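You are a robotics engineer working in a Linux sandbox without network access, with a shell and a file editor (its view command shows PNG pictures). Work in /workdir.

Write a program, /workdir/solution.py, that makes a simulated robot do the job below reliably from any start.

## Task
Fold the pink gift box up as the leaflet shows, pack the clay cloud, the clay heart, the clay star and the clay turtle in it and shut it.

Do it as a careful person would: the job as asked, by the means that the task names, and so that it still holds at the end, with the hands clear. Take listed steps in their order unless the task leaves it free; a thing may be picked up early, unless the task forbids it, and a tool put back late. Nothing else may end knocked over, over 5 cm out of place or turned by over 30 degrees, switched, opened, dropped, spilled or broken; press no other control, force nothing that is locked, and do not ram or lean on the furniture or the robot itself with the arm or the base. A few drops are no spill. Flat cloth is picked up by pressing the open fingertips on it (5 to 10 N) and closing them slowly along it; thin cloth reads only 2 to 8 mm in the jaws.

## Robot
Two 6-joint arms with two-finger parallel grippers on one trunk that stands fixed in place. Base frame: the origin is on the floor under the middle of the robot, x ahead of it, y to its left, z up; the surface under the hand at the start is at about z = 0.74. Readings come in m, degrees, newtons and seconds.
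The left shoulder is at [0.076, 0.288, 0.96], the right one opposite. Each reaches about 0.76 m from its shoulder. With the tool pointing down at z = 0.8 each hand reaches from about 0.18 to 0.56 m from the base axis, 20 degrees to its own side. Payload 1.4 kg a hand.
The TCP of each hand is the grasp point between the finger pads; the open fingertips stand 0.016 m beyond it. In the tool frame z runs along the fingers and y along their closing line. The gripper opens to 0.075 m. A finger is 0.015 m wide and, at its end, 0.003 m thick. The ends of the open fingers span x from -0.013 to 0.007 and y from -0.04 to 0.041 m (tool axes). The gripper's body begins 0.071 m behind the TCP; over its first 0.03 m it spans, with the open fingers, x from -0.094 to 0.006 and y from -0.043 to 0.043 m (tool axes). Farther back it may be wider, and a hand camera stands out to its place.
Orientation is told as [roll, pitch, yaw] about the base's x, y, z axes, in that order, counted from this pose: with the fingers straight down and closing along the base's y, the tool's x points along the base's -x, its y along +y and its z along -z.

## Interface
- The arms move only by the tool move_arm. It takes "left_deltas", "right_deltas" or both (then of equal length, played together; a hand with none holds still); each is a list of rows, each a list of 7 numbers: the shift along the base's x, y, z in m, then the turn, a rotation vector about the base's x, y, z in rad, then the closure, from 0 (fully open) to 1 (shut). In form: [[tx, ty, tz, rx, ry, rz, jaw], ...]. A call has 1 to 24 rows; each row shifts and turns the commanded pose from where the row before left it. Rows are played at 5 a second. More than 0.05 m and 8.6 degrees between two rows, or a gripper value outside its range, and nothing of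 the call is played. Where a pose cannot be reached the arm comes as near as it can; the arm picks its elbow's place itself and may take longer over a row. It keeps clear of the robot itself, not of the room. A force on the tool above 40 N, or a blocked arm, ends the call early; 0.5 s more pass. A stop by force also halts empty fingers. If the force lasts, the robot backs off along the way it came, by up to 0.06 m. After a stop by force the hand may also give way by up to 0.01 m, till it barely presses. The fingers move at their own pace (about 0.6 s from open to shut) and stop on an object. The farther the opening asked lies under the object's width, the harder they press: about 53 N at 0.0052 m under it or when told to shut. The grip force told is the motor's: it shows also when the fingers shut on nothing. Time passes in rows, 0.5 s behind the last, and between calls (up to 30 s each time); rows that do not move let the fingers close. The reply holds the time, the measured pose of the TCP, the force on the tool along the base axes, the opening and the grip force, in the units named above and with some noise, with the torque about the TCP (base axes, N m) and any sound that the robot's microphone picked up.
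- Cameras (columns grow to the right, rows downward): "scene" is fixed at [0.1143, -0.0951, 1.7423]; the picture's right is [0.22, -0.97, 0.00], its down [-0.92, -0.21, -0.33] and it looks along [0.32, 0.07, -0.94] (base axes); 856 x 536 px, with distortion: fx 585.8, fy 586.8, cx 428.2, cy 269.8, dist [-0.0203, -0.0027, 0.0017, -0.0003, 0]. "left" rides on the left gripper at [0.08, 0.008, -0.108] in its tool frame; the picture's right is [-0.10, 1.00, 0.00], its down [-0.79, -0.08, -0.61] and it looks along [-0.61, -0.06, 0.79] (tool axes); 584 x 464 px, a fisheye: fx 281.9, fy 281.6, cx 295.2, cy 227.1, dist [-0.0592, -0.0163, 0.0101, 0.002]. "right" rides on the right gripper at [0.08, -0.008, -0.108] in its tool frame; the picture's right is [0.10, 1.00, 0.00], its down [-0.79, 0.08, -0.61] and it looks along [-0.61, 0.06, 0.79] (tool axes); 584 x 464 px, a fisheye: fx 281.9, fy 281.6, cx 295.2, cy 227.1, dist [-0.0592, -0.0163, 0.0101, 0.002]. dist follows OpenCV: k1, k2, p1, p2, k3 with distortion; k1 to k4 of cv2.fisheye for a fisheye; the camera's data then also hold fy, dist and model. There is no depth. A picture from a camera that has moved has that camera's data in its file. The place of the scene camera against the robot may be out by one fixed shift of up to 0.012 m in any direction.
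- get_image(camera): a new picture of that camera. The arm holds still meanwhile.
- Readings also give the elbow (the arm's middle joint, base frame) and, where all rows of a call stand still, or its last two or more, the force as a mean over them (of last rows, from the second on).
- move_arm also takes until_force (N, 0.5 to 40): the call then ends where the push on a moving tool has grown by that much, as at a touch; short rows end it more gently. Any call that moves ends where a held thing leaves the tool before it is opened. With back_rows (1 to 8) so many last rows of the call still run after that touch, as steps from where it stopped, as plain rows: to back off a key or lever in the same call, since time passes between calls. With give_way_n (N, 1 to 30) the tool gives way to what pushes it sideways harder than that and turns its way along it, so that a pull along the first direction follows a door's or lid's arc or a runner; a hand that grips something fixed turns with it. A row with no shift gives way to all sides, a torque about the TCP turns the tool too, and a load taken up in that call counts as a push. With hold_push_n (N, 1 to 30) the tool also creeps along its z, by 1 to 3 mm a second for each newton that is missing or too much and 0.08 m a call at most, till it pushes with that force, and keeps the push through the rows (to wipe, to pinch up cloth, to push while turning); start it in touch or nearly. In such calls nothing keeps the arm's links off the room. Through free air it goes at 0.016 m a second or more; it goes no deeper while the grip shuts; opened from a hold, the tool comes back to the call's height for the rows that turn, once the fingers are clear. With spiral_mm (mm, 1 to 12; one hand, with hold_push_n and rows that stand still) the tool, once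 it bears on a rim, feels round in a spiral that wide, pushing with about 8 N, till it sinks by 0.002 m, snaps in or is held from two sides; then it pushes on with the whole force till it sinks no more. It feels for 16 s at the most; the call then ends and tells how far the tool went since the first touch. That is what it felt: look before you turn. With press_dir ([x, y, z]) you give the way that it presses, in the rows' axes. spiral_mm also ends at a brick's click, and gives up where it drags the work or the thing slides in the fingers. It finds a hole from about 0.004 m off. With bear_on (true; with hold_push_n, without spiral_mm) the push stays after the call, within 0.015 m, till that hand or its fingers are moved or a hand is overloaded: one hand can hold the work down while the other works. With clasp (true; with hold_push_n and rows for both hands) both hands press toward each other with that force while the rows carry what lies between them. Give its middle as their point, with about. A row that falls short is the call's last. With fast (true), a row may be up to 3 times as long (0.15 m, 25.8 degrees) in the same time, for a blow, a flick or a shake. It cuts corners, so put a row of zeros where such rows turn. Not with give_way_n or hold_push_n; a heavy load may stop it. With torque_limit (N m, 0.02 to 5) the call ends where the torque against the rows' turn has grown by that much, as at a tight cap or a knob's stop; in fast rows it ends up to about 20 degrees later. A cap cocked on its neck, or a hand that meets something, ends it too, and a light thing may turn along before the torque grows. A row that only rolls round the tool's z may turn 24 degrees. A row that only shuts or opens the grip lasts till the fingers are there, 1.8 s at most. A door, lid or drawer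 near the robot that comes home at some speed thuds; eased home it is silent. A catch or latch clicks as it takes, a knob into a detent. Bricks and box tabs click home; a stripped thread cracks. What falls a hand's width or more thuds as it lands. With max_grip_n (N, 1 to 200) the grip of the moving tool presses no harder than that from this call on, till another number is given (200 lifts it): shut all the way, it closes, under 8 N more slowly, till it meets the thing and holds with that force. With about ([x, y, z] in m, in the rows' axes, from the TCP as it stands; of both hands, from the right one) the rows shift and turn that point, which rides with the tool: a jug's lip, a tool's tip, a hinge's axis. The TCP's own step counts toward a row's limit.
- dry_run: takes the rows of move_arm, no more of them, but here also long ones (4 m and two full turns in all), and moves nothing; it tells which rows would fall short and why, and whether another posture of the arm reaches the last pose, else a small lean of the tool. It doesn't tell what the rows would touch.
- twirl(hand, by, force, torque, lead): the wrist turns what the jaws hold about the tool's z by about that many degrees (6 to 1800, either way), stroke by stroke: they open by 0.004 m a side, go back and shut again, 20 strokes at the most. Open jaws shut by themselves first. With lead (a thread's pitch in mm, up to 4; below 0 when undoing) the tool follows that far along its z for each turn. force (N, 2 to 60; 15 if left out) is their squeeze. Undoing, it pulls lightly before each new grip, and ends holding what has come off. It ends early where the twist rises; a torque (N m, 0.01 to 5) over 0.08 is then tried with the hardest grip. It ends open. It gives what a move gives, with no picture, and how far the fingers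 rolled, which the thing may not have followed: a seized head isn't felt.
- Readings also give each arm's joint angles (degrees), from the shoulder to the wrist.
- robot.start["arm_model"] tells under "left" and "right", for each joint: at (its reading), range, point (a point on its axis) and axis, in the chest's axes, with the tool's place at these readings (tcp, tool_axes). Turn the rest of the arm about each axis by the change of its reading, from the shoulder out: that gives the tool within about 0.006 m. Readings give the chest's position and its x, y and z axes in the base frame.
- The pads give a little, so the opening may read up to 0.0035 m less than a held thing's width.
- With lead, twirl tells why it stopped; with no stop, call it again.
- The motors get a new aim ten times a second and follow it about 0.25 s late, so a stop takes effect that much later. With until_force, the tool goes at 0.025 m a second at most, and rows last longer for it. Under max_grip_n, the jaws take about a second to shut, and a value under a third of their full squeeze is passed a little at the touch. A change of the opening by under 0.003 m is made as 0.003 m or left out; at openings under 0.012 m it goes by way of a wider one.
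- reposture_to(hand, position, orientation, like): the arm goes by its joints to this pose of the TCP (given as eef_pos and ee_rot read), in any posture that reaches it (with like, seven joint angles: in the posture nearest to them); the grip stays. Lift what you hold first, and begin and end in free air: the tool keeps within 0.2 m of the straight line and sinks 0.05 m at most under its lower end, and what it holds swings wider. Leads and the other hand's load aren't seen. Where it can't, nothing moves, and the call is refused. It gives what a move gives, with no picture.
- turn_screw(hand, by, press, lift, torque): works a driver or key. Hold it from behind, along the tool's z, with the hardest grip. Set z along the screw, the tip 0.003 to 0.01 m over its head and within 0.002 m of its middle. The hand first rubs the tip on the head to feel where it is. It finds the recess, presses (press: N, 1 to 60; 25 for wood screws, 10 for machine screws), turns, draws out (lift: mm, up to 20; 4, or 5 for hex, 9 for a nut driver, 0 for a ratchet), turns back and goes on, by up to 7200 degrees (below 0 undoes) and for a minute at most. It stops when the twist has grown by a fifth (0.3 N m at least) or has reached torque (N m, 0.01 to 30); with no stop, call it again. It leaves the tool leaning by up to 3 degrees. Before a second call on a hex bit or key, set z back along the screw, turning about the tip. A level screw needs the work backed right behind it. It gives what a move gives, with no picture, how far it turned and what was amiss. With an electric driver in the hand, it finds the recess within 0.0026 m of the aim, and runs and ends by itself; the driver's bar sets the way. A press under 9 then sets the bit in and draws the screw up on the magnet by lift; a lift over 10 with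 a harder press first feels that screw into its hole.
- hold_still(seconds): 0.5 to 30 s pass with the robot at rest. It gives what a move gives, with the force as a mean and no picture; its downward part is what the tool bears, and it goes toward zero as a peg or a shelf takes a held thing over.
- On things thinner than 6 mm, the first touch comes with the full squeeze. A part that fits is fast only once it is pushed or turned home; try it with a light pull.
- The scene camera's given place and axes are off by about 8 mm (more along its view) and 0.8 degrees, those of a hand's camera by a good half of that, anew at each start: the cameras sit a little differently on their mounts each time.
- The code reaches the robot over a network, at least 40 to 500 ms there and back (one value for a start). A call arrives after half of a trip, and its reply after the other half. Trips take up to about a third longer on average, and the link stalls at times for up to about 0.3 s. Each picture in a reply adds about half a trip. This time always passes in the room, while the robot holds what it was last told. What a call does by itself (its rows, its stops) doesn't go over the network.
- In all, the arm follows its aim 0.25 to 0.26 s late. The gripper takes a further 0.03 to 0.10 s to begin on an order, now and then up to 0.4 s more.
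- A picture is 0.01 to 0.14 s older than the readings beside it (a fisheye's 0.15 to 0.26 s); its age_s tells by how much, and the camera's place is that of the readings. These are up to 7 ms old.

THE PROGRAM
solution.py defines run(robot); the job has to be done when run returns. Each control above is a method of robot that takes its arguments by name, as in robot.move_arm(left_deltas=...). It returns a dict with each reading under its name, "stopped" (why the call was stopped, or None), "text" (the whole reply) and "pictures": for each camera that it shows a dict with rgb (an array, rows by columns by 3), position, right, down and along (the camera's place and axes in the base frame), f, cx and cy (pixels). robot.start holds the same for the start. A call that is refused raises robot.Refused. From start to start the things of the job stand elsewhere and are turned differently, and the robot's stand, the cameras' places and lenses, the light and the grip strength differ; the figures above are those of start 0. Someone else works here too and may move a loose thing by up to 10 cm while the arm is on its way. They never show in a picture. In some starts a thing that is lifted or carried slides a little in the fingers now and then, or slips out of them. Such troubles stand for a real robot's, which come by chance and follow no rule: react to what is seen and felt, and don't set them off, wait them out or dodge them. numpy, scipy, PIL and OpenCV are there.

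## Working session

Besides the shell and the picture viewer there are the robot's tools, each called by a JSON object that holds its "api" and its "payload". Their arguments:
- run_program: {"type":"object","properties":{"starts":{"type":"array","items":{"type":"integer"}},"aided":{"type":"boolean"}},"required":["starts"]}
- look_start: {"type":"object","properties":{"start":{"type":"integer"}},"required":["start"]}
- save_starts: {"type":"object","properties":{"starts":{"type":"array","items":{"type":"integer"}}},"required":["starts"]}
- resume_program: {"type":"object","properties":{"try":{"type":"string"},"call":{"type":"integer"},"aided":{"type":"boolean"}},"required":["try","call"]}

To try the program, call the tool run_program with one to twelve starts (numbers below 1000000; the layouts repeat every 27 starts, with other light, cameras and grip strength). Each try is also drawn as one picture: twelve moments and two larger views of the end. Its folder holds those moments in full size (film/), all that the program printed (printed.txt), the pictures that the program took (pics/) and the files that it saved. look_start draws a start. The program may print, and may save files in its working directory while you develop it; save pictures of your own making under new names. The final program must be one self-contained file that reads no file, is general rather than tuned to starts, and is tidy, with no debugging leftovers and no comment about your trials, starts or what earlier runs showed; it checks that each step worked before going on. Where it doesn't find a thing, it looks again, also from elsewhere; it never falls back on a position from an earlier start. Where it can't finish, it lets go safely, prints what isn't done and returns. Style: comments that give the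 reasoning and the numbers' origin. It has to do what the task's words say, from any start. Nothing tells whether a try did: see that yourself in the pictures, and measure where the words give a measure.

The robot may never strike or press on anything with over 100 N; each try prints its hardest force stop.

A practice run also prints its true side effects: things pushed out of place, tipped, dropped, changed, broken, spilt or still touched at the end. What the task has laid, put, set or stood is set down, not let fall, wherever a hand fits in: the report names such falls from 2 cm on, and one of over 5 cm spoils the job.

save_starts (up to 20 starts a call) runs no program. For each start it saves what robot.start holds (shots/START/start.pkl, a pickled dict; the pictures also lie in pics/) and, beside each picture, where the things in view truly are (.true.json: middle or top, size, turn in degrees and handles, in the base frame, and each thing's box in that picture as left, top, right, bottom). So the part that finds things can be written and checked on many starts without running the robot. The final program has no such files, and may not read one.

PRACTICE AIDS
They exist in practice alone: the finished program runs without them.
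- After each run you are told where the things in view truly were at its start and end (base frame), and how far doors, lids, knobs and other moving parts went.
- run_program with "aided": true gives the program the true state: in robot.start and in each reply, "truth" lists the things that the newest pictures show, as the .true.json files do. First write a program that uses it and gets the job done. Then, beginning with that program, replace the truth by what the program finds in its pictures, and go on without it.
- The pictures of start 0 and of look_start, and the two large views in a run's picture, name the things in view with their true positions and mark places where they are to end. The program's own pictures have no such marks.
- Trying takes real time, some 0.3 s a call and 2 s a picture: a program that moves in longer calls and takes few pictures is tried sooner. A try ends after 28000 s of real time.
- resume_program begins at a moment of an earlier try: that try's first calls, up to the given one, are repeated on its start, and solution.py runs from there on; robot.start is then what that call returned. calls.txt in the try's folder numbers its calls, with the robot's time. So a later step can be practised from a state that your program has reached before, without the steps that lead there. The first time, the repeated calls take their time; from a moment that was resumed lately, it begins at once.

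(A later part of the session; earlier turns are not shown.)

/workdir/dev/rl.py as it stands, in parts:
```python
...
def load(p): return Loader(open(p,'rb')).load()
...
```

View /workdir/runs/079_start213/film.png

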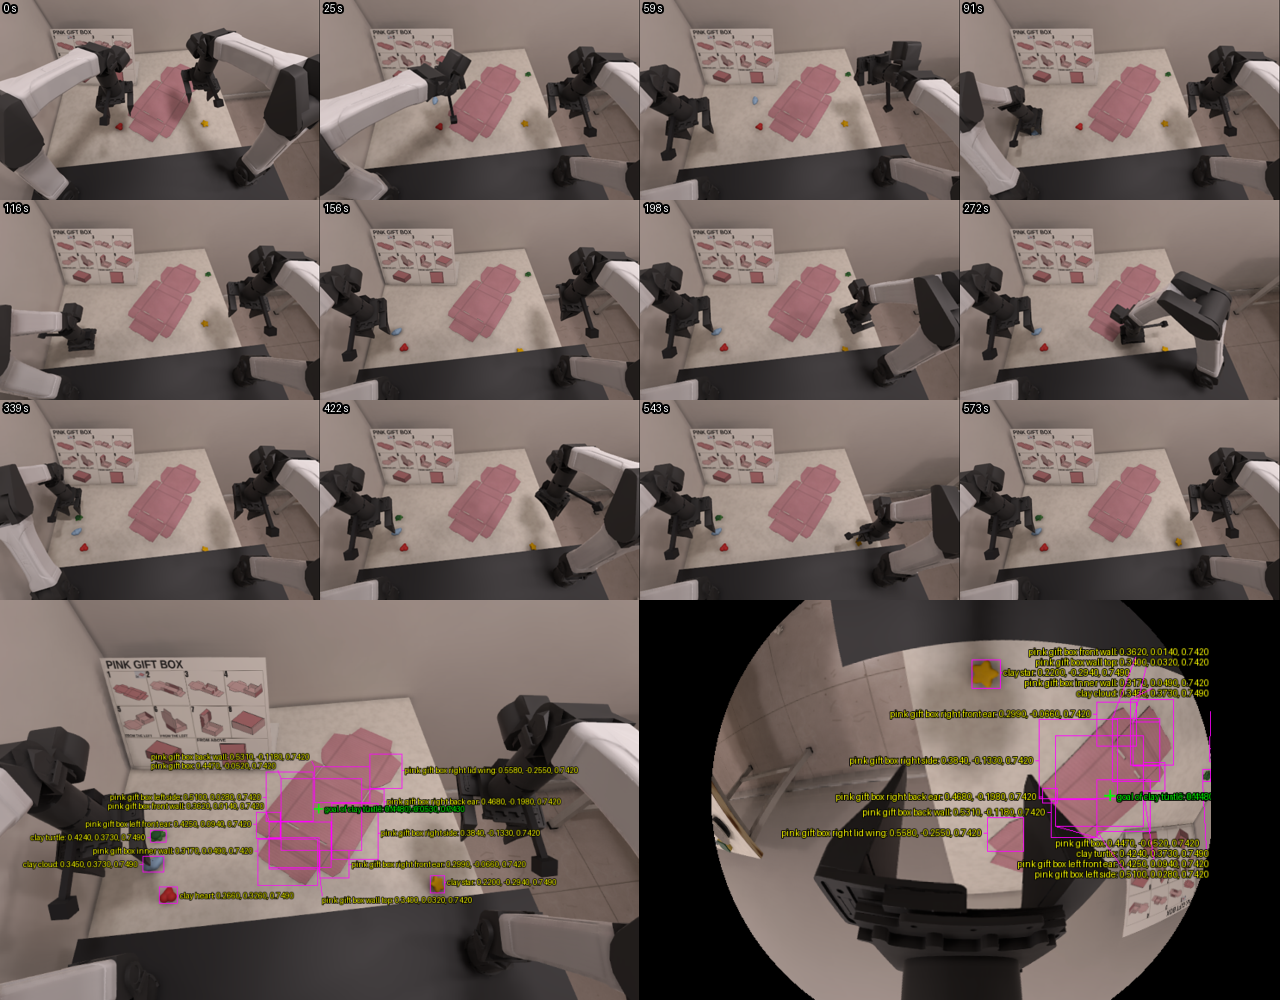

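```bash
cd /workdir; cat src/g_job.py
```

```text
# ---------------------------------------------------------------------------
# The figures, and the job as a whole
# ---------------------------------------------------------------------------
YAWS = np.arange(0, 360, 15)
LOAD = [(0, 0, 0.004, 0.015)]  # a figure between the fingers, as a ball
LEANS = (0, 7, 14)  # a dome tends to squirt out of jaws that lean, so a lean costs much
FIGURE_GRIP = 12
STRADDLE = 0.066  # an opening that clears the widest figure, the cloud of 0.052 m


def grasps(places, yaws, lean):
    """Poses that have the middle of the pads at a figure's flanks, and the fingers' lowest corner on the table."""
    sin, cos = sincos(yaws)
    behind = np.interp(lean, [0, 54], [0.011, -0.002]) * np.column_stack([cos, sin, 0 * sin])
    return upright((places - behind) * [1, 1, 0] + TABLE * UP, yaws, lean) @ shift([-0.006, 0, 0])


def remoteness(places):
    """How far places are from the middle of the ground that the card sweeps as it is turned round."""
    return norm(places[..., :2] - [0.44, -0.1])


def raised(tool, height):
    """A hand that leans far is near the end of its reach, so it also draws back as it rises."""
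    level = tool[..., :3, 2] * [1, 1, 0]
    return shift(height * (UP - level * np.interp(norm(level), [0.45, 0.7], [0, 0.7])[..., None])) @ tool


def over(tool):
    """The camera is to see the figure from above, also when the hand leans."""
    return raised(tool, np.interp(tool[2, 2], [-1, -0.6], [0.05, 0.095]))


class Packer(Folder):
    def __init__(self, robot):
        super().__init__(robot)
        self.left_end = self.right_end = None  # between these the table is known to bear a figure
        self.aside = None  # at this remoteness a figure is out of the card's way
        self.left_lying = set()  # figures for which there is no better place
        self.packer = None  # the arm for which the open box has been placed
        self.set_down = set(FIGURES)  # all but those that have slipped out of a hand since

    def best_pose(self, arm, name, tools, opening, costs):
        """Of these poses at the table, the best one, and its score."""
        margins = np.min([self.margin(arm, raised(tools, height)) for height in (0.01, 0.07)]
                         + [(arm.spare(tools) + 2) / 15], 0)
        hand, figures, best = hand_balls(opening), self.figure_balls(name), (-np.inf, None)
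        other = self.other(arm)
        parked = other.balls(other.solve(parking(other))[0])
        for index in np.argsort(np.where(margins > 0, costs - margins, np.inf))[:200]:
            if margins[index] <= 0 or margins[index] - costs[index] <= best[0]:
                break
            balls = arm.balls(arm.solve(tools[index])[0], hand)
            margin = min(margins[index], apart(balls, figures) / 0.008 + 0.5 + 4 * self.fickle,
                         apart(balls, parked) / 0.04 - 1.5,
                         (self.from_room(balls[:, :3]) - balls[:, 3]).min() / 0.02,
                         self.card.clearance(balls[balls[:, 2] - balls[:, 3] > TABLE + 0.012]) / 0.009)
            if margin > 0 and margin - costs[index] > best[0]:
                best = margin - costs[index], tools[index]
        return best

    def plan_rake(self, name, arm, out, angle, pull):
        """A pose with the fingertips on the figure's far flank; out is the heading from the arm's foot to it."""
        # At the very end of reach the camera would touch the table first, unless the hand rolls.
        leans, rolls, shares, beyond = np.array(list(itertools.product(
            range(12, 66, 4), (0, -25, 25, -50, 50), (0, 0.5, 1), (0.022, 0.014, 0.008, 0.003, -0.002)))).T
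        tips, headings = self.figures[name].place - beyond[:, None] * unit(pull), out + shares * angle
        tools = upright(tips, headings + rolls, leans, headings + 180) @ shift([-0.006, 0, 0])
        costs = 40 * (0.022 - beyond) + np.abs(rolls) / 200 + leans / 150 + (1 - shares) * abs(angle) / 200
        costs[self.margin(arm, shift(pull) @ raised(tools, 0.01)) < 0] = np.inf
        return self.best_pose(arm, name, tools, 0.014, costs)[1]

    def plan_straddle(self, name, arm, out, angle, pull):
        """A pose with open fingertips just past the figure. They may graze the leaflet, so it is planned short."""
        def onward(tools, distance):
            return shift(distance * unit(tools[..., :3, 2] * [1, 1, 0])) @ tools

        leans, turns = np.array(list(itertools.product((38, 44, 50), range(-50, 51, 10)))).T
        tools = onward(upright(self.figures[name].place, out + angle + turns, leans) @ shift([-0.006, 0, 0]), 0.022)
        hands, others = [hand_balls(STRADDLE, tool) for tool in tools], self.figure_balls(name)
        free = [min(self.card.clearance(hand[hand[:, 2] > TABLE + 0.015]), apart(hand, others)) for hand in hands]
        costs = leans / 150 + np.abs(turns) / 60
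        costs[np.min([free, arm.spare(tools), self.margin(arm, shift(pull) @ raised(tools, 0.01))], 0) < 0] = np.inf
        tool = self.best_pose(arm, name, onward(tools, -0.045), STRADDLE, costs)[1]
        return None if tool is None else onward(tool, 0.045)

    def plan_drag(self, name):
        """A hand, its pose at the figure, the way to pull, and whether the fingers come down open."""
        place, others = self.figures[name].place, self.figure_balls(name)
        arm = min(self.arms, key=lambda arm: norm((place - arm.chain.foot)[:2]))
        out = np.degrees(np.arctan2(*(place - arm.chain.foot)[1::-1]))
        pulls = []
        for angle, length in itertools.product(range(-170, 181, 10), np.arange(0.04, 0.3, 0.02)):
            end = place - length * about(UP, out + angle) @ AHEAD
            path = np.column_stack([np.linspace(place, end, 12)[1:], np.full(11, Figure.radius)])
            if self.right_end < end[1] < self.left_end + 0.01 and end[0] > 0.24:
                hand = np.array([[*end + 0.08 * UP, 0.06]])
                crowded = (max(0, -self.card.clearance(path)) + max(0, -apart(path, others))
                           + 0.2 * max(0, 0.02 - apart(path[-1:], others), -self.card.clearance(hand)))
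                # An upright hand reaches 0.44 m with ease, and keeps off the stand from x = 0.3 on.
                amiss = max(0, norm((end - arm.chain.foot)[:2]) - 0.44) + 3 * max(0, 0.3 - end[0])
                pulls.append((6 * amiss + abs(angle) / 250 + length + 90 * crowded + self.fickle * self.chance.random(),
                              angle, length))
        # At the foot of leaflet or wall there is no room to come down behind a figure.
        hemmed_in = (self.from_room(place) < 0.05) != (self.chance.random() < 0.7 * self.fickle)
        for wide, (_, angle, length) in itertools.product((hemmed_in, not hemmed_in), sorted(pulls)[:40]):
            pull = -length * about(UP, out + angle) @ AHEAD
            tool = (self.plan_straddle if wide else self.plan_rake)(name, arm, out, angle, pull)
            if tool is not None:
                return arm, tool, (pull, wide)
        raise Trouble(f"no way to reach the {name}")

    def look_at(self, name, plan, opening):
        """Goes over the figure as plan(arms) tells, looks, and follows it if it is elsewhere; gives the last plan."""
        arm, tool, more = plan(self.arms)
        self.park(self.other(arm))
        for number in range(4):
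            before = self.figures[name].place
            self.travel(arm, over(tool), opening)
            self.figures[name].spread = 0.05
            if name not in self.look(arm, strict=False):
                self.missing.add(name)
                raise Trouble(f"the {name} is not where it was seen")
            if number and norm(self.figures[name].place - before) < 0.012:
                return arm, shift(self.figures[name].place - before) @ tool, more
            arm, tool, more = plan([arm])
            if norm(gap(over(tool), arm.tool) * [1, 1, 1, 0.03, 0.03, 0.03]) < 0.03:
                return arm, tool, more
        raise Trouble(f"the {name} does not stay where it was seen")

    def drag(self, name):
        """Draws a figure nearer. Fingertips a little apart keep it between them; a rolled hand rakes with them shut."""
        arm, tool, (pull, wide) = self.look_at(name, lambda arms: self.plan_drag(name), 0.045)
        before, tines = self.figures[name].place.copy(), 0.014 * (abs(tool[2, 1]) < 0.1)
        self.move({arm: Aim(raised(tool, 0.028), opening=STRADDLE if wide else tines)}, rest=1)
        self.settle(arm, 0.002)
        self.loosely(arm, [Aim(shift(0.015 * UP) @ tool), Aim(tool, -2.5 * UP)], step=0.006, rest=2)
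        if wide:
            # Closing on its far half, the fingers squeeze the figure out toward the robot, or hold it.
            arm.wanted_opening = tines
            self.loosely(arm, arm.aim, rest=6, max_grip_n=FIGURE_GRIP)
        pulling = 1.5 * unit(pull) - 2.5 * UP
        self.loosely(arm, [Aim(tool, pulling), Aim(shift(pull) @ tool, pulling)], step=0.008)
        if arm.opening > 0.02:
            self.jaws(arm, STRADDLE)
        self.figures[name].place[:2] += pull[:2]
        self.figures[name].spread = 0.05
        end = shift(pull) @ tool
        self.loosely(arm, Aim(shift(0.03 * UP) @ end))
        if arm.spare(over(end)) > 0:
            self.loosely(arm, Aim(over(end), opening=0.045))
        self.believe(self.card, 0.005)
        self.look(arm, strict=False)
        if (self.figures[name].place - before) @ unit(pull) < 0.2 * norm(pull):
            raise Trouble(f"the {name} has not come along")

    def plan_grasp(self, name, arm, lean):
        figure = self.figures[name]
        turns = np.abs((YAWS - np.degrees(np.arctan2(*-arm.tool[1::-1, 0])) + 180) % 360 - 180) / 900
        costs = [figure.awkwardness(yaw) for yaw in YAWS] + turns + self.fickle * self.chance.random(len(YAWS))
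        return self.best_pose(arm, name, grasps(figure.place, YAWS, lean), 0.07, costs)

    def plan_carry(self, name, spots, costs, arms):
        """A hand, a grasp, and where it sets the figure down; it leans alike both times, so the figure lands flat."""
        places, yaws, plans = np.repeat(spots, len(YAWS[::2]), 0), np.tile(YAWS[::2], len(spots)), []
        for arm, lean in itertools.product(arms, LEANS):
            first, grasp = self.plan_grasp(name, arm, lean)
            if grasp is not None:
                second, down = self.best_pose(arm, name, grasps(places, yaws, lean), 0.048,
                                              np.repeat(costs, len(YAWS[::2])))
                if down is not None:
                    plans.append((first + second - lean / 14, arm, grasp, down))
        if not plans:
            raise Trouble(f"no way to carry the {name}")
        return max(plans, key=lambda plan: plan[0])[1:]

    def carry(self, name, targets):
        """Takes a figure to the best of the spots that targets() gives with their costs."""
        def within_reach():
            return max(self.plan_grasp(name, arm, lean)[0] - lean / 14 for arm in self.arms for lean in LEANS) > -0.5

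        for left in range(6, -1, -1):
            try:
                if within_reach() or not left:
                    arm, grasp, down = self.look_at(name, lambda arms: self.plan_carry(name, *targets(), arms), 0.07)
                    break
            except Trouble:
                # A near look may show that it is just too far out after all.
                if within_reach() or not left:
                    raise
            self.drag(name)
        self.move({arm: Aim(raised(grasp, 0.022))}, rest=1)
        self.settle(arm, 0.002)
        self.touch_down(arm, grasp)
        self.taken.add(name)
        self.set_down.discard(name)
        try:
            self.jaws(arm, 0, max_grip_n=FIGURE_GRIP)
            self.wait(0.7)
            self.check_figure(arm, name)
            self.move({arm: Aim(raised(grasp, 0.03))})
            self.check_figure(arm, name)
            inside = self.in_box(down[:3, 3])
            self.travel(arm, raised(down, 0.07 if inside else 0.03), load=LOAD)
            self.check_figure(arm, name)
            self.settle(arm, 0.003)
            self.touch_down(arm, shift(CARD * inside * UP) @ down)
            self.jaws(arm, min(OPEN, arm.opening + 0.014))
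            self.set_down.add(name)
        finally:
            self.taken.discard(name)
            self.figures[name].place[:2], self.figures[name].spread = apply(arm.tool, TIP)[:2], 0.05
        self.move({arm: [Aim(raised(down, 0.025)), Aim(over(down))]})
        self.look(arm, strict=False)

    def touch_down(self, arm, tool):
        """The figures are domes, and are held only at their very foot; so the fingertips stay pressed on the table."""
        self.loosely(arm, [Aim(raised(tool, 0.008)), Aim(tool), Aim(tool, -4 * UP)], step=0.004, rest=1)

    @staticmethod
    def check_figure(arm, name):
        if not 0.012 < arm.opening < 0.06:
            raise Trouble(f"the {name} is not in the {arm.name} hand")

    def way_room(self, places):
        """By how much figures here would be out of the card's way; a blank that lies askew is also turned straight."""
        x, y, heading = flat_place(self.card.frame)
        swept = np.vstack([self.card.at(place_at(x, y, turn)).rims() for turn in np.linspace(heading, 0, 10)])
        return np.minimum(remoteness(places) - self.aside, cdist(places[:, :2], swept[:, :2]).min(1) - Figure.radius)

    def put_aside(self, name):
        """The card needs the whole middle of the table. A hand takes the figure as far from that as it can."""
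        def targets():
            spots = np.array(list(itertools.product(np.arange(0.24, 0.55, 0.025), np.arange(
                self.left_end, self.right_end, -0.025), [TABLE + FIGURE_HEIGHT / 2])))
            others = cdist(spots, self.figure_balls(name)[:, :3]).min(1, initial=1)
            card = np.array([self.card.clearance(np.array([[*spot, 0]])) for spot in spots])
            # Short of that, any place will do from which the left hand can take it on; also the box's floor.
            on_floor = (np.abs(apply(inverse(self.card.frame), spots)[:, :2]) < 0.05).all(1)
            there = self.way_room(spots) > 0.02
            onward = (spots[:, 1] > self.figures[name].place[1] + 0.03) & (spots[:, 0] < 0.5)
            free = (others > 0.062) & ((card > 0.04) | on_floor) & (self.from_room(spots) > 0.055) & (there | onward)
            if not free.any():
                self.left_lying.add(name)
                raise Trouble(f"no free place for the {name}")
            far = 4 * np.maximum(0, norm((spots - self.left.chain.foot)[:, :2]) - 0.42)
            costs = np.where(there, 3 * (remoteness(spots).max() - remoteness(spots)), 0.75 + far) + 0.7 * spots[:, 0]
            return spots[free], costs[free]

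        targets()
        self.carry(name, targets)

    def pack(self, name):
        shape = self.shape()
        corners = np.array([(x, y, FIGURE_HEIGHT / 2) for x in (-0.028, 0.03) for y in (-0.031, 0.031)])
        arm = self.arms[int(self.figures[name].place[1] < 0)]
        if name not in self.packed() and (arm is not self.packer or self.fickle):
            tips = np.array([[0, -0.03, 0.01], [0, 0.03, 0.01], [0, 0, 0.09]])
            ways = [Way(arm, upright(tips, yaw, lean), [shape] * 3, 0.045, ["floor"])
                    for yaw in range(0, 360, 30) for lean in (0, 12)]
            # The lid leans back far, and a hand has to get at the figures beside it.
            self.bring(self.choose(ways, slides=self.any_slides(), berth=0.08))
            self.packer = arm
        self.let_go()

        def targets():
            around = np.array(list(itertools.product((-0.007, 0, 0.007), (-0.007, 0, 0.007), [0])))
            spots = apply(self.card.frame, np.vstack(corners[:, None] + around))
            others = cdist(spots, self.figure_balls(name)[:, :3]).min(1, initial=1)
            # The corners far from the hand are filled first, and well out, so that room is left for the rest.
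            costs = 2 * (spots - self.card.frame[:3, 3]) @ unit(self.figures[name].place - self.card.frame[:3, 3]) \
                - 12 * norm((spots - self.card.frame[:3, 3])[:, :2]) + 40 * np.maximum(0, 0.055 - others)
            return spots[others > 0.04], costs[others > 0.04]

        self.carry(name, targets)


SETBACKS = Trouble, ValueError, LookupError  # a fit or a plan that has nothing to go on raises one of the latter two


class Job(Packer):
    def __init__(self, robot):
        super().__init__(robot)
        self.tries, self.failures = collections.Counter(), collections.Counter()  # by the name of the step

    def views(self, arm):
        """Poses from which a hand sees the table from several sides, and then whatever stands at its back."""
        s = arm.side
        return [upright([0.4, 0.12 * s, 0.93], 0, 20), upright([0.38, 0.13 * s, 0.85], -65 * s, 20),
                upright([0.4, 0.08 * s, 0.86], 0, 35, 90 * s), upright([0.4, 0.05 * s, 0.86], -20 * s, 0),
                upright([0.42, 0.08 * s, 0.98], 12 * s, 52), upright([0.42, 0.3 * s, 0.98], -8 * s, 52)]

    def survey(self):
        """Finds blank, figures and leaflet. The blank's known cut also shows how the arms' readings err."""
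        self.park(*self.arms)
        pictures = [self.picture(None)]
        for arm in self.arms:
            for tool in self.views(arm):
                self.travel(arm, tool, OPEN)
                pictures.append(self.picture(arm))
            self.park(arm)
            self.mount_camera(arm, [picture for picture in pictures if picture.arm is arm])
        self.find_blank(pictures[:2] + pictures[7:] + pictures[2:7])
        for picture in pictures:
            self.spot_figures(picture)
        self.bounds(self.find_leaflet(pictures), pictures)

    def search(self):
        """Looks for missing figures from other places each time, since card, leaflet or arm may have hidden them."""
        for arm in self.arms:
            self.park(self.other(arm))
            for x, y in itertools.product((0.31, 0.44), (0.04, 0.24)):
                tip = np.array([x, arm.side * y, 0.95]) + self.chance.uniform(-0.04, 0.04, 3)
                with contextlib.suppress(Trouble):
                    if self.missing:
                        self.travel(arm, upright(tip, self.chance.uniform(-60, 60), self.chance.uniform(0, 25)), OPEN)
                        self.look(arm, strict=False)

    def bounds(self, printed, pictures):
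        """Room and table go at least as far to the left as the things on it, and the leaflet's print."""
        figures, rims = self.figure_balls()[:, 1], self.card.rims()[:, 1]
        left = max(*figures + 0.06, *printed[:, 1], *rims + 0.03)
        # A figure is kept 0.06 m off that end, or half as far where the table is narrow.
        self.left_end = min(0.41, left - np.interp(left, [0.22, 0.3], [0.03, 0.06]))
        self.room[1] = max(self.room[1], left)
        self.right_end = min(*figures - 0.005, *rims - 0.025)
        self.table = self.find_edge(pictures, self.right_end), left
        # The card reaches 0.33 m from its floor's middle; a narrow table has no place so far from it.
        self.aside = min(0.38, left + 0.03)
        if self.leaflet is not None and self.leaflet[0][0, 1] < -0.7:
            self.room[0] = min(-0.45, self.right_end - 0.04)  # the leaflet has its back to a wall

    def withdraw(self):
        """Takes the load off both hands, lowers the card or a figure to what is under it, and lets everything go."""
        holder, self.holder = self.holder, None
        for arm in sorted(self.arms, key=lambda arm: bool(holder) and arm is holder.arm):
            with contextlib.suppress(Trouble):
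                self.move({arm: Aim(arm.tool, opening=arm.wanted_opening)})
                if holder and arm is holder.arm:
                    self.move({arm: Aim(self.card.frames[holder.wall] @ holder.grip)})
                elif arm.wanted_opening == 0 and arm.opening > 0.016:
                    self.move({arm: Aim(shift((TABLE - apply(arm.tool, TIP)[2]) * UP) @ arm.tool)}, until_force=8)
            with contextlib.suppress(Trouble):
                if arm.wanted_opening < arm.opening - 0.001 or apply(arm.tool, TIP)[2] < TABLE + 0.07 \
                        or self.card and self.card.clearance(arm.balls()) < 0.012:
                    self.open_and_leave(arm)
                arm.rebase()

    def in_turn(self, step, way):
        """The figures in their order along y; one that is far out or hard to get may need the others gone first."""
        def rank(name):
            place = self.figures[name].place
            far = min(norm((place - arm.chain.foot)[:2]) for arm in self.arms) > 0.6
            return self.failures[step.format(name)] // 2, far, way * place[1]

        return sorted(self.figures, key=rank)

    def next_step(self):
        """What the card and the figures call for next, in the leaflet's order: its name, the deed, and its creases."""
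        if self.card is None:
            return "finding the things", self.survey, []
        angles = self.card.angles
        if self.missing:
            return "finding the " + " and the ".join(sorted(self.missing)), self.search, []
        if max(angles.values()) < 10:
            for name in self.in_turn("putting the {} aside", -1):
                if self.way_room(self.figures[name].place[None]) < 0 and name not in self.left_lying:
                    return f"putting the {name} aside", lambda: self.put_aside(name), []
        if not self.locked:
            low, high = sorted(SIDES, key=angles.get)
            if angles[high] < 45 and angles[low] < SCOOPED:
                return "raising the first side", self.first_side, SIDES
            for name in (high, low):
                # A side that leans out lifts its ears into the rim's way; but after some tries it has to do.
                fussy = self.tries[f"raising the {name}"] < 4 and (
                    angles["front"] < 20 or self.failures["rolling the front over"] > 2)
                if angles[name] < (79 if fussy else 68):
                    return f"raising the {name}", lambda: self.side(name), SIDES
        flat_back = angles["back"] < 20 and max(angles[name] for name in WINGS) < 45
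        ears = [name for name in FOLDS if name.endswith("ear") and angles[name] < (83 if "back" in name else 66)]
        if ears and flat_back:
            return f"folding {len(ears)} ears", lambda: self.ears(ears), [*ears, *SIDES]
        if not self.locked:
            if angles["front"] < 20:
                return "raising the front", self.raise_front, ["front"]
            return "rolling the front over", self.front, ["front", "rim", "inner"]
        if not self.taken:
            if flat_back:
                return "raising the back", self.back, ["back", *BACK_EARS]
            for name in WINGS:
                if angles[name] < (86 if angles["flap"] < 45 else 75):
                    return f"bending the {name}", lambda: self.wing(name), [name, "back", "lid"]
            if angles["flap"] < 60:
                return "bending the flap", self.flap, ["flap", "back", "lid"]
            for name in self.in_turn("packing the {}", 1):
                if not self.in_box(self.figures[name].place) or name not in self.set_down:
                    return f"packing the {name}", lambda: self.pack(name), []
            self.taken = set(FIGURES)
        if angles["back"] + angles["lid"] < INSIDE - 3:
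            return "shutting the lid", self.shut, ["back", "lid", "flap"]
        if angles["back"] + angles["lid"] < 177:
            return "pressing the lid home", self.press_lid, ["back", "lid"]
        return None

    def work(self):
        """Does the job; gives the step that could not be done, if any."""
        tries, failures = self.tries, self.failures
        while step := self.next_step():
            name, deed, creases = step
            if tries[name] >= 10 or failures[name] >= 7:
                return name
            self.fickle = 0.12 * min(failures[name], 4)
            tries[name] += 1
            try:
                deed()
            except Again:
                continue
            except SETBACKS as trouble:
                failures[name] += 1
                print(f"Trouble in {name}: {trouble}")
                self.withdraw()
                if self.card:
                    self.believe(self.card, 0.02, creases, 30)
                    with contextlib.suppress(*SETBACKS):
                        self.look_round()
        return None


def run(robot):
    job = Job(robot)
    try:
        undone = job.work()
    finally:
        job.withdraw()
        with contextlib.suppress(Trouble):
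            job.park(*job.arms)
    print(f"Not done: {undone}, and what follows it." if undone else "The box is folded, packed and shut.")
```

```bash
cd /workdir; cat dev/build.sh; cat dev/ed.py; ls dev; sed -n 84,135p runs/079_start213/calls.txt | tr '\n' ';'
```

```text
#!/bin/sh
# build.sh [python line with dev settings]   |   build.sh final
cd /workdir; cat src/[a-g]_*.py > solution.py
[ "$1" = final ] || { echo "$1" >> solution.py; cat dev/x_log.py >> solution.py; }
python3 -m py_compile solution.py
def edit(p,*pairs):
    p='/workdir/'+p; s=open(p).read()
    for a,b in pairs:
        if isinstance(a,tuple): i=s.index(a[0]); j=s.index(a[1],i) if a[1] else len(s); s=s[:i]+b+s[j:]; continue
        assert s.count(a)==1,(p,a,s.count(a)); s=s.replace(a,b)
    open(p,'w').write(s)
A,B,C,D,E,F,G=['src/%s.py'%n for n in ('a_base','b_card','c_arm','d_sight','e_work','f_steps','g_job')]
build.sh
c1.pkl
c1.py
c2.py
c3.py
calib.pkl
calib.py
calib2.py
diag.py
dry.py
e1.py
e10.py
e11.py
e12.py
e13.py
e14.py
e15.py
e2.py
e3.py
e4.py
e5.py
e6.py
e7.py
e8.py
e9.py
ed.py
f.sh
k2.py
kin.py
kin.sh
lg.sh
lib.py
mc.py
mk.sh
old_a_base.py
p1.py
p2.py
q2.py
q3.py
q5.py
q7.py
q8.py
rect.py
replay.py
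rl.py
sheet.py
stiff.py
t1.py
t10.py
t11.py
t12.py
t13.py
t14.py
t15.py
t16.py
t17.py
t18.py
t19.py
t2.py
t20.py
t3.py
t4.py
t5.py
t6.py
t7.py
t8.py
t9.py
tj.py
tj.sh
tw.py
twin.py
two.sh
u1.py
u2.py
u3.py
u4.py
u5.py
u6.py
u7.py
u8.py
u9.sh
v1.py
v10.py
v11.py
v2.py
v3.py
v4.py
v5.py
v6.py
v7.py
v8.py
v9.py
x_haul.py
x_lab.py
x_log.py
x_ops.py
x_simple.py
x_truth.py
84 152.9 s move_arm;85 153.7 s move_arm;86 156.2 s move_arm;87 156.3 s get_image;88 159.6 s move_arm;89 160.7 s hold_still;90 160.8 s get_image;91 163.9 s move_arm;92 166.6 s move_arm;93 167.7 s hold_still;94 167.8 s get_image;95 170.4 s move_arm;96 175.5 s move_arm;97 176.6 s hold_still;98 176.7 s get_image;99 179.4 s move_arm;100 180.4 s move_arm;101 182.9 s move_arm;102 187.7 s move_arm;103 188.9 s move_arm;104 190.0 s hold_still;105 190.2 s get_image;106 195.5 s move_arm;107 196.6 s hold_still;108 196.8 s get_image;109 197.9 s move_arm;110 198.7 s move_arm;111 199.5 s move_arm;112 201.0 s move_arm;113 202.8 s move_arm;114 206.7 s move_arm;115 206.8 s get_image;116 210.1 s move_arm;117 211.2 s hold_still;118 211.3 s get_image;119 214.7 s move_arm;120 217.6 s move_arm;121 218.7 s hold_still;122 218.9 s get_image;123 221.7 s move_arm;124 226.6 s move_arm;125 227.7 s hold_still;126 227.8 s get_image;127 230.4 s move_arm;128 231.4 s move_arm;129 232.4 s move_arm;130 233.5 s move_arm;131 235.7 s move_arm;132 240.1 s move_arm;133 241.3 s move_arm;134 242.8 s move_arm;135 243.9 s hold_still;
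```

```bash
cd /workdir; cat > /tmp/mont.py <<'E'
import sys,cv2,numpy as np,json
d=sys.argv[1]; names=sys.argv[2].split(); cols=int(sys.argv[3]) if len(sys.argv)>3 else 4
T=[]
for n in names:
    im=cv2.imread(f'runs/{d}/pics/{n}.png'); j=json.load(open(f'runs/{d}/pics/{n}.json'))
    im=cv2.resize(im,(1280//cols,1280//cols*4//5)); cv2.putText(im,n+' '+str(np.round(j['position'],2)),(2,14),0,.45,(0,255,255),1); T.append(im)
while len(T)%cols: T.append(T[0]*0)
cv2.imwrite('/tmp/m.png',np.vstack([np.hstack(T[i:i+cols]) for i in range(0,len(T),cols)]))
E
python3 /tmp/mont.py 079_start213 "093_right 096_right 117_right 122_right 130_right 133_right 149_right 153_right 227_right 235_right 238_right 257_right 264_right 284_right 292_right 310_right 318_right 329_right 333_right 355_right"; sed -n 315,412p src/e_work.py
```

```text
        if not grips or slides and self.fickle:
            _, here, roomy = self.roomy_places()
            slides.append((None, REGRIP + flood(roomy, here), roomy))
        return slides

    def travel(self, arm, tool, opening=None, load=(), card=None):
        """Through free air, by the joints, to a pose in the base frame; load is what the hand holds, as balls."""
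        end, spare = arm.solve(tool)
        if spare < 0:
            raise Trouble(f"the {arm.name} hand cannot reach that far")
        opening = arm.wanted_opening if opening is None else opening
        hand = np.vstack([hand_balls(opening), *load])
        other, figures, card = self.other(arm).balls(), self.figure_balls(), card or self.card

        def clearance(joints):
            balls = arm.balls(joints, hand)
            places, radii = balls[:, :3], balls[:, 3]
            stand = np.where(places[:, 2] - radii < 1.0, from_stand(places), 1)  # the upper arm rises from it
            fixed = np.min([places[:, 2] - TABLE, stand, self.from_room(places) - 0.005], 0) - radii
            return min(fixed.min(), apart(balls, figures),
                       apart(balls, other) - 0.03, card.clearance(balls) if card else 1)

        if clearance(end) < -0.025:
            raise Trouble(f"there is no room for the {arm.name} hand")
        path, arm.trim = [arm.goal + arm.offsets], np.zeros(6)
        for joints in route(arm, end, clearance)[1:]:
            count = 1 + int(np.abs((joints - path[-1]) / [0.08, 0.08, 0.09, 0.11, 0.11, 0.13]).max())
            path += list(np.linspace(path[-1], joints, count + 1)[1:])
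        # Jaws that opened within the box would bend its ears out.
        free = next((n for n, joints in enumerate(path) if opening <= arm.wanted_opening or clearance(joints) > 0.012),
                    len(path) - 1)
        self.move({arm: [Aim(tool, opening=opening if n >= free else None)
                         for n, tool in enumerate(arm.chain.forward(np.array(path[1:] + path[-1:]))[0])]}, step=0.045)
        arm.rebase()

    def park(self, *arms):
        for arm in arms:
            if norm(gap(arm.aim.tool, parking(arm))[:3]) > 0.03:
                self.travel(arm, parking(arm))

    def look_round(self):
        """The card from the scene's camera and from both hands, and the figures anew."""
        self.park(*self.arms)
        for figure in self.figures.values():
            figure.spread = 0.05
        # The scene's camera is too far off to tell creases, but it shows where the hands are to look.
        pictures, before = [self.picture(None)], (self.state.copy(), self.covariance.copy())
        self.study(pictures, 0.24, 177)
        for arm in self.arms:
            for lean, yaw in ((25, -45), (10, -20), (20, 0)):
                # After a failure the hands look from elsewhere.
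                *astray, turned = self.fickle * self.chance.uniform(-1, 1, 4) * [0.12, 0.12, 0.04, 60]
                place = np.clip(self.card.frame[:3, 3] + [-0.03, 0.09 * arm.side, 0.2], [0.3, -0.25, 0], [0.46, 0.2, 1])
                with contextlib.suppress(Trouble):
                    self.travel(arm, upright(place + astray, yaw * arm.side + turned, lean), OPEN)
                    pictures.insert(0, self.picture(arm))
                    break
            self.park(arm)
        self.state, self.covariance = self.reset(PLACE, self.state[PLACE], [0.015, 0.015, 0.07], *before)
        found = self.study(pictures, 0.24, 177)
        for picture in pictures:
            self.spot_figures(picture)
        if not found:
            raise Trouble("the card is not to be made out")

    def on_card(self, aim):
        return (aim if isinstance(aim, Aim) else Aim(aim)).within(self.card.frame)

    def hover(self, arm, tool, opening):
        """Goes to a pose in the card's axes and looks; follows the card if it proves to be elsewhere."""
        for _ in range(3):
            self.travel(arm, self.card.frame @ tool, opening)
            self.look(arm)
            if norm(gap(arm.tool, self.card.frame @ tool)[:3]) < 0.02:
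                return
        raise Trouble("the card is not where it was seen")

    def clamp(self, arm, aim=None):
        """Shuts the jaws on card. Empty they read 0, on one ply 2.3 mm."""
        arm.wanted_opening = 0
        self.move({arm: aim or arm.aim}, step=0.004, rest=4, max_grip_n=50)
        self.check_grip(arm)

    @staticmethod
    def check_grip(arm):
        if not 0.001 < arm.opening < 0.013:
            raise Trouble(f"the {arm.name} hand has no hold of the card")

    def open_and_leave(self, arm):
        self.move({arm: Aim(arm.aim.tool, opening=arm.wanted_opening)})
        self.jaws(arm, np.clip(arm.opening + 0.014, 0.03, OPEN))
        tools = [backed(arm.aim.tool, distance) for distance in (0.015, 0.03, HOVER)]
        self.move({arm: [Aim(tool) for tool in tools if arm.spare(tool) > 0] or arm.aim}, step=0.015)

    def let_go(self):
        if self.holder:
            arm, self.holder = self.holder.arm, None
            self.open_and_leave(arm)
```

View /tmp/m.png

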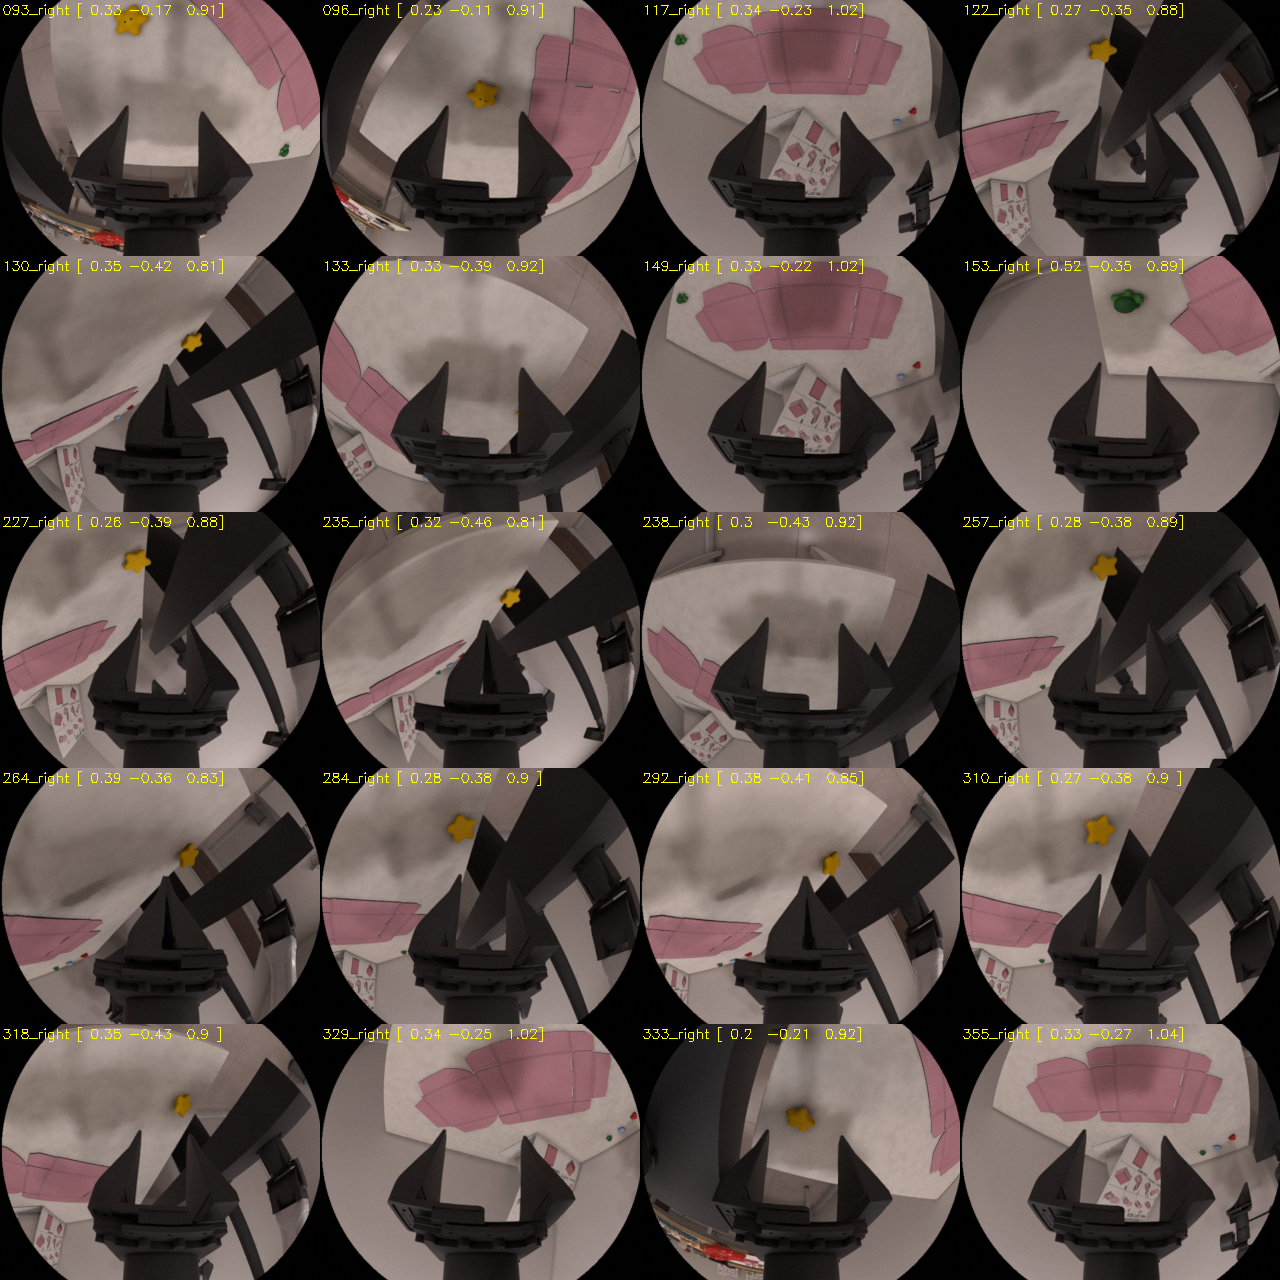

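```bash
cd /workdir; for r in 068 072 075 077 078 079; do cat runs/${r}_start*/printed.txt; done | grep -E "^Trouble in (putting|packing)" | sed -E 's/stopped in row [0-9]+ \((left|right) hand\): //; s/; the commanded.*//; s/(left|right) hand/hand/' | sort | uniq -c | sort -rn; grep -n "class Figure" -A62 src/d_sight.py; grep -n "def spot_figures" -A50 src/d_sight.py
```

```text
     18 Trouble in putting the star aside: the held thing left the tool
      8 Trouble in packing the star: the held thing left the tool
      7 Trouble in putting the heart aside: no way to reach the heart
      6 Trouble in packing the heart: no way to reach the heart
      5 Trouble in packing the star: the star is not in the hand
      4 Trouble in putting the star aside: the star is not in the hand
      4 Trouble in putting the star aside: the star has not come along
      4 Trouble in packing the heart: the held thing left the tool
      3 Trouble in putting the turtle aside: the held thing left the tool
      3 Trouble in putting the star aside: the force on the tool passed its limit at 40 N (the readings are from after the stop)
      3 Trouble in packing the turtle: the held thing left the tool
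      2 Trouble in putting the turtle aside: the turtle has not come along
      2 Trouble in putting the star aside: the star is not where it was seen
      1 Trouble in putting the turtle aside: the turtle is not where it was seen
      1 Trouble in putting the turtle aside: the turtle is not in the hand
      1 Trouble in packing the turtle: the turtle is not in the hand
      1 Trouble in packing the heart: the heart is not in the hand
      1 Trouble in packing the cloud: the cloud is not in the hand
169:class Figure:
170-    """A clay figure as seen: its middle, the ground that it covers around that, and how unsure its place is."""
171-    radius = 0.024
172-
173-    def __init__(self, place, ground, spread):
174-        self.place, self.ground, self.spread = place, ground, spread
175-
176-    def awkwardness(self, yaw):
177-        """For jaws that close across this yaw: it is best to take it where it is narrow and its flanks are parallel."""
178-        along, across = (self.ground @ about(UP, yaw))[:, :2].T
179-        widths = [np.ptp(across[np.abs(along - middle) < 0.004]) if (np.abs(along - middle) < 0.004).any() else 0
180-                  for middle in (-0.005, 0.005)]
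181-        return (max(widths) + abs(widths[0] - widths[1])) / 0.1
182-
183-
184-class Fit(collections.namedtuple("Fit", "right wrong state covariance")):
185-    """A state of the filter, and how many points of the card's edges the pictures bear out and belie."""
186-
187-    @property
188-    def score(self):
189-        return self.right - 2 * self.wrong
190-
191-    @property
192-    def good(self):
193-        return self.wrong <= 0.14 * self.right + 2
194-
195-    @property
196-    def fair(self):
197-        """Panels seen edge-on belie some points even at their true place."""
198-        return self.wrong <= 0.33 * self.right + 4
199-
200-
201-class Sight(Rig):
202-    def __init__(self, robot):
203-        super().__init__(robot)
204-        self.state, self.covariance = np.zeros(len(SPREAD)), np.diag(SPREAD ** 2)
205-        self.card = None
206-        self.figures = {}
207-        self.missing = set(FIGURES)  # not yet seen, or gone from where they were
208-        self.taken = set()  # names of the figures that are in a hand or packed, and not looked for
209-        self.leaflet = None
210-        self.room = [-np.inf, 0.45]  # y of the walls; one may stand at the left, where the arm's foot needs this much
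211-        self.table = -np.inf, np.inf  # y of its edges
212-        self.holder = None  # how a hand holds the card by a wall, if one does
213-
214-    @property
215-    def locked(self):
216-        """Whether the inner wall's tabs have gone into the floor."""
217-        return "click" in self.heard
218-
219-    @staticmethod
220-    def card_of(state, flat=False):
221-        height, *tilt = state[TILT] * (not flat)
222-        frame = pose(turn([*tilt, 0]) @ about(UP, np.degrees(state[2])), [*state[:2], TABLE + height])
223-        return Card(frame, dict(zip(FOLDS, np.degrees(state[CREASES]))))
224-
225-    def camera(self, picture, state=None):
226-        """The camera's true pose, and how it moves with each of its errors."""
227-        errors = (self.state if state is None else state)[picture.errors]
228-        if picture.arm:
229-            chain = picture.arm.chain
230-            tool, points, axes = chain.forward(picture.joints + errors[:6] + errors[6:12])
231-            moves = [twists(axes, np.array([chain.foot, *points, points[3]]))] * 2
423:    def spot_figures(self, picture):
424-        """Notes the figures that this picture shows better than they were known, or elsewhere; gives their names."""
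425-        camera, seen = self.camera(picture)[0], []
426-        for name, mask in picture.colours.items():
427-            parts = ndimage.label(ndimage.binary_closing(mask, iterations=2))[0]
428-            sizes = np.bincount(parts.ravel())
429-            for part in np.argsort(-sizes[1:])[:4] + 1 if name not in self.taken else ():
430-                blob = parts == part
431-                pixels = np.argwhere(blob)[:, ::-1]
432-                (place,), (far,), (ray,) = self.on_table(picture, [pixels.mean(0)])
433-                # From above a figure covers some 10 square cm, from the side 5.
434-                area = len(pixels) * (far / picture.focal[0]) ** 2
435-                if len(pixels) < 14 or not 2e-4 < area < 25e-4 or not (0.1 < place[0] < 0.9 and abs(place[1]) < 0.7):
436-                    continue
437-                # The lid's outside bears a print.
438-                if self.card.ranges(camera[:3, 3], place[None], ["lid"])[0] < 0.9:
439-                    continue
440-                ring = ndimage.binary_dilation(blob, iterations=4) & ~ndimage.binary_dilation(blob)
441-                at_border = blob[[0, -1]].any() or blob[:, [0, -1]].any()
442-                hidden = picture.dark[ring].mean() > 0.08 or area < 4.5e-4 or at_border
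443-                spread = 0.001 + 0.012 * far / ray[2] ** 2 + 0.012 * hidden
444-                known = self.figures.get(name)
445-                if not known or spread < 1.3 * known.spread or norm(place - known.place) > 2 * (spread + known.spread):
446-                    self.figures[name] = Figure(place, self.on_table(picture, pixels)[0] - place, spread)
447-                seen.append(name)
448-                self.missing.discard(name)
449-                break
450-        return seen
451-
452-    def find_leaflet(self, pictures):
453-        """Triangulates its print, and gives those points. It stands like a tent, 0.42 m wide, and counts as a block."""
454-        sift, features, points = cv2.SIFT_create(contrastThreshold=0.02), [], [np.zeros((0, 3))]
455-        for picture in pictures:
456-            mask = ~ndimage.binary_dilation(ndimage.binary_opening(picture.unknown, iterations=3), iterations=5)
457-            spots, marks = sift.detectAndCompute(cv2.cvtColor(picture.rgb, cv2.COLOR_RGB2GRAY), mask.astype("uint8"))
458-            if len(spots) > 10:
459-                camera = self.camera(picture)[0]
460-                features.append((camera[:3, 3], picture.rays([spot.pt for spot in spots]) @ camera[:3, :3].T, marks))
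461-        for (a, rays, marks), (b, others, more) in itertools.combinations(features, 2):
462-            # Only rays that lie in one plane with both cameras can meet.
463-            unlike = cdist(marks, more) + 1e4 * (np.abs(unit(np.cross(b - a, rays)) @ others.T) > 0.02)
464-            first, second = np.sort(unlike, 1)[:, :2].T
465-            matched = (first < 0.7 * second) & (first < 230)
466-            rays, others = rays[matched], others[unlike.argmin(1)[matched]]
467-            normals = np.cross(rays, others)
468-            far = dot(np.cross(b - a, others), normals) / (dot(normals, normals) + 1e-12)
469-            points.append((a + far[:, None] * rays)[(far > 0.1) & (norm(normals) > 0.15)])
470-        points = np.vstack(points)
471-        points = points[((points > [0.36, -0.8, TABLE + 0.02]) & (points < [1.15, 0.8, TABLE + 0.3])).all(1)]
472-        chance, best = np.random.default_rng(0), np.zeros((0, 3))
473-        for _ in range(400 * (len(points) > 20)):
```

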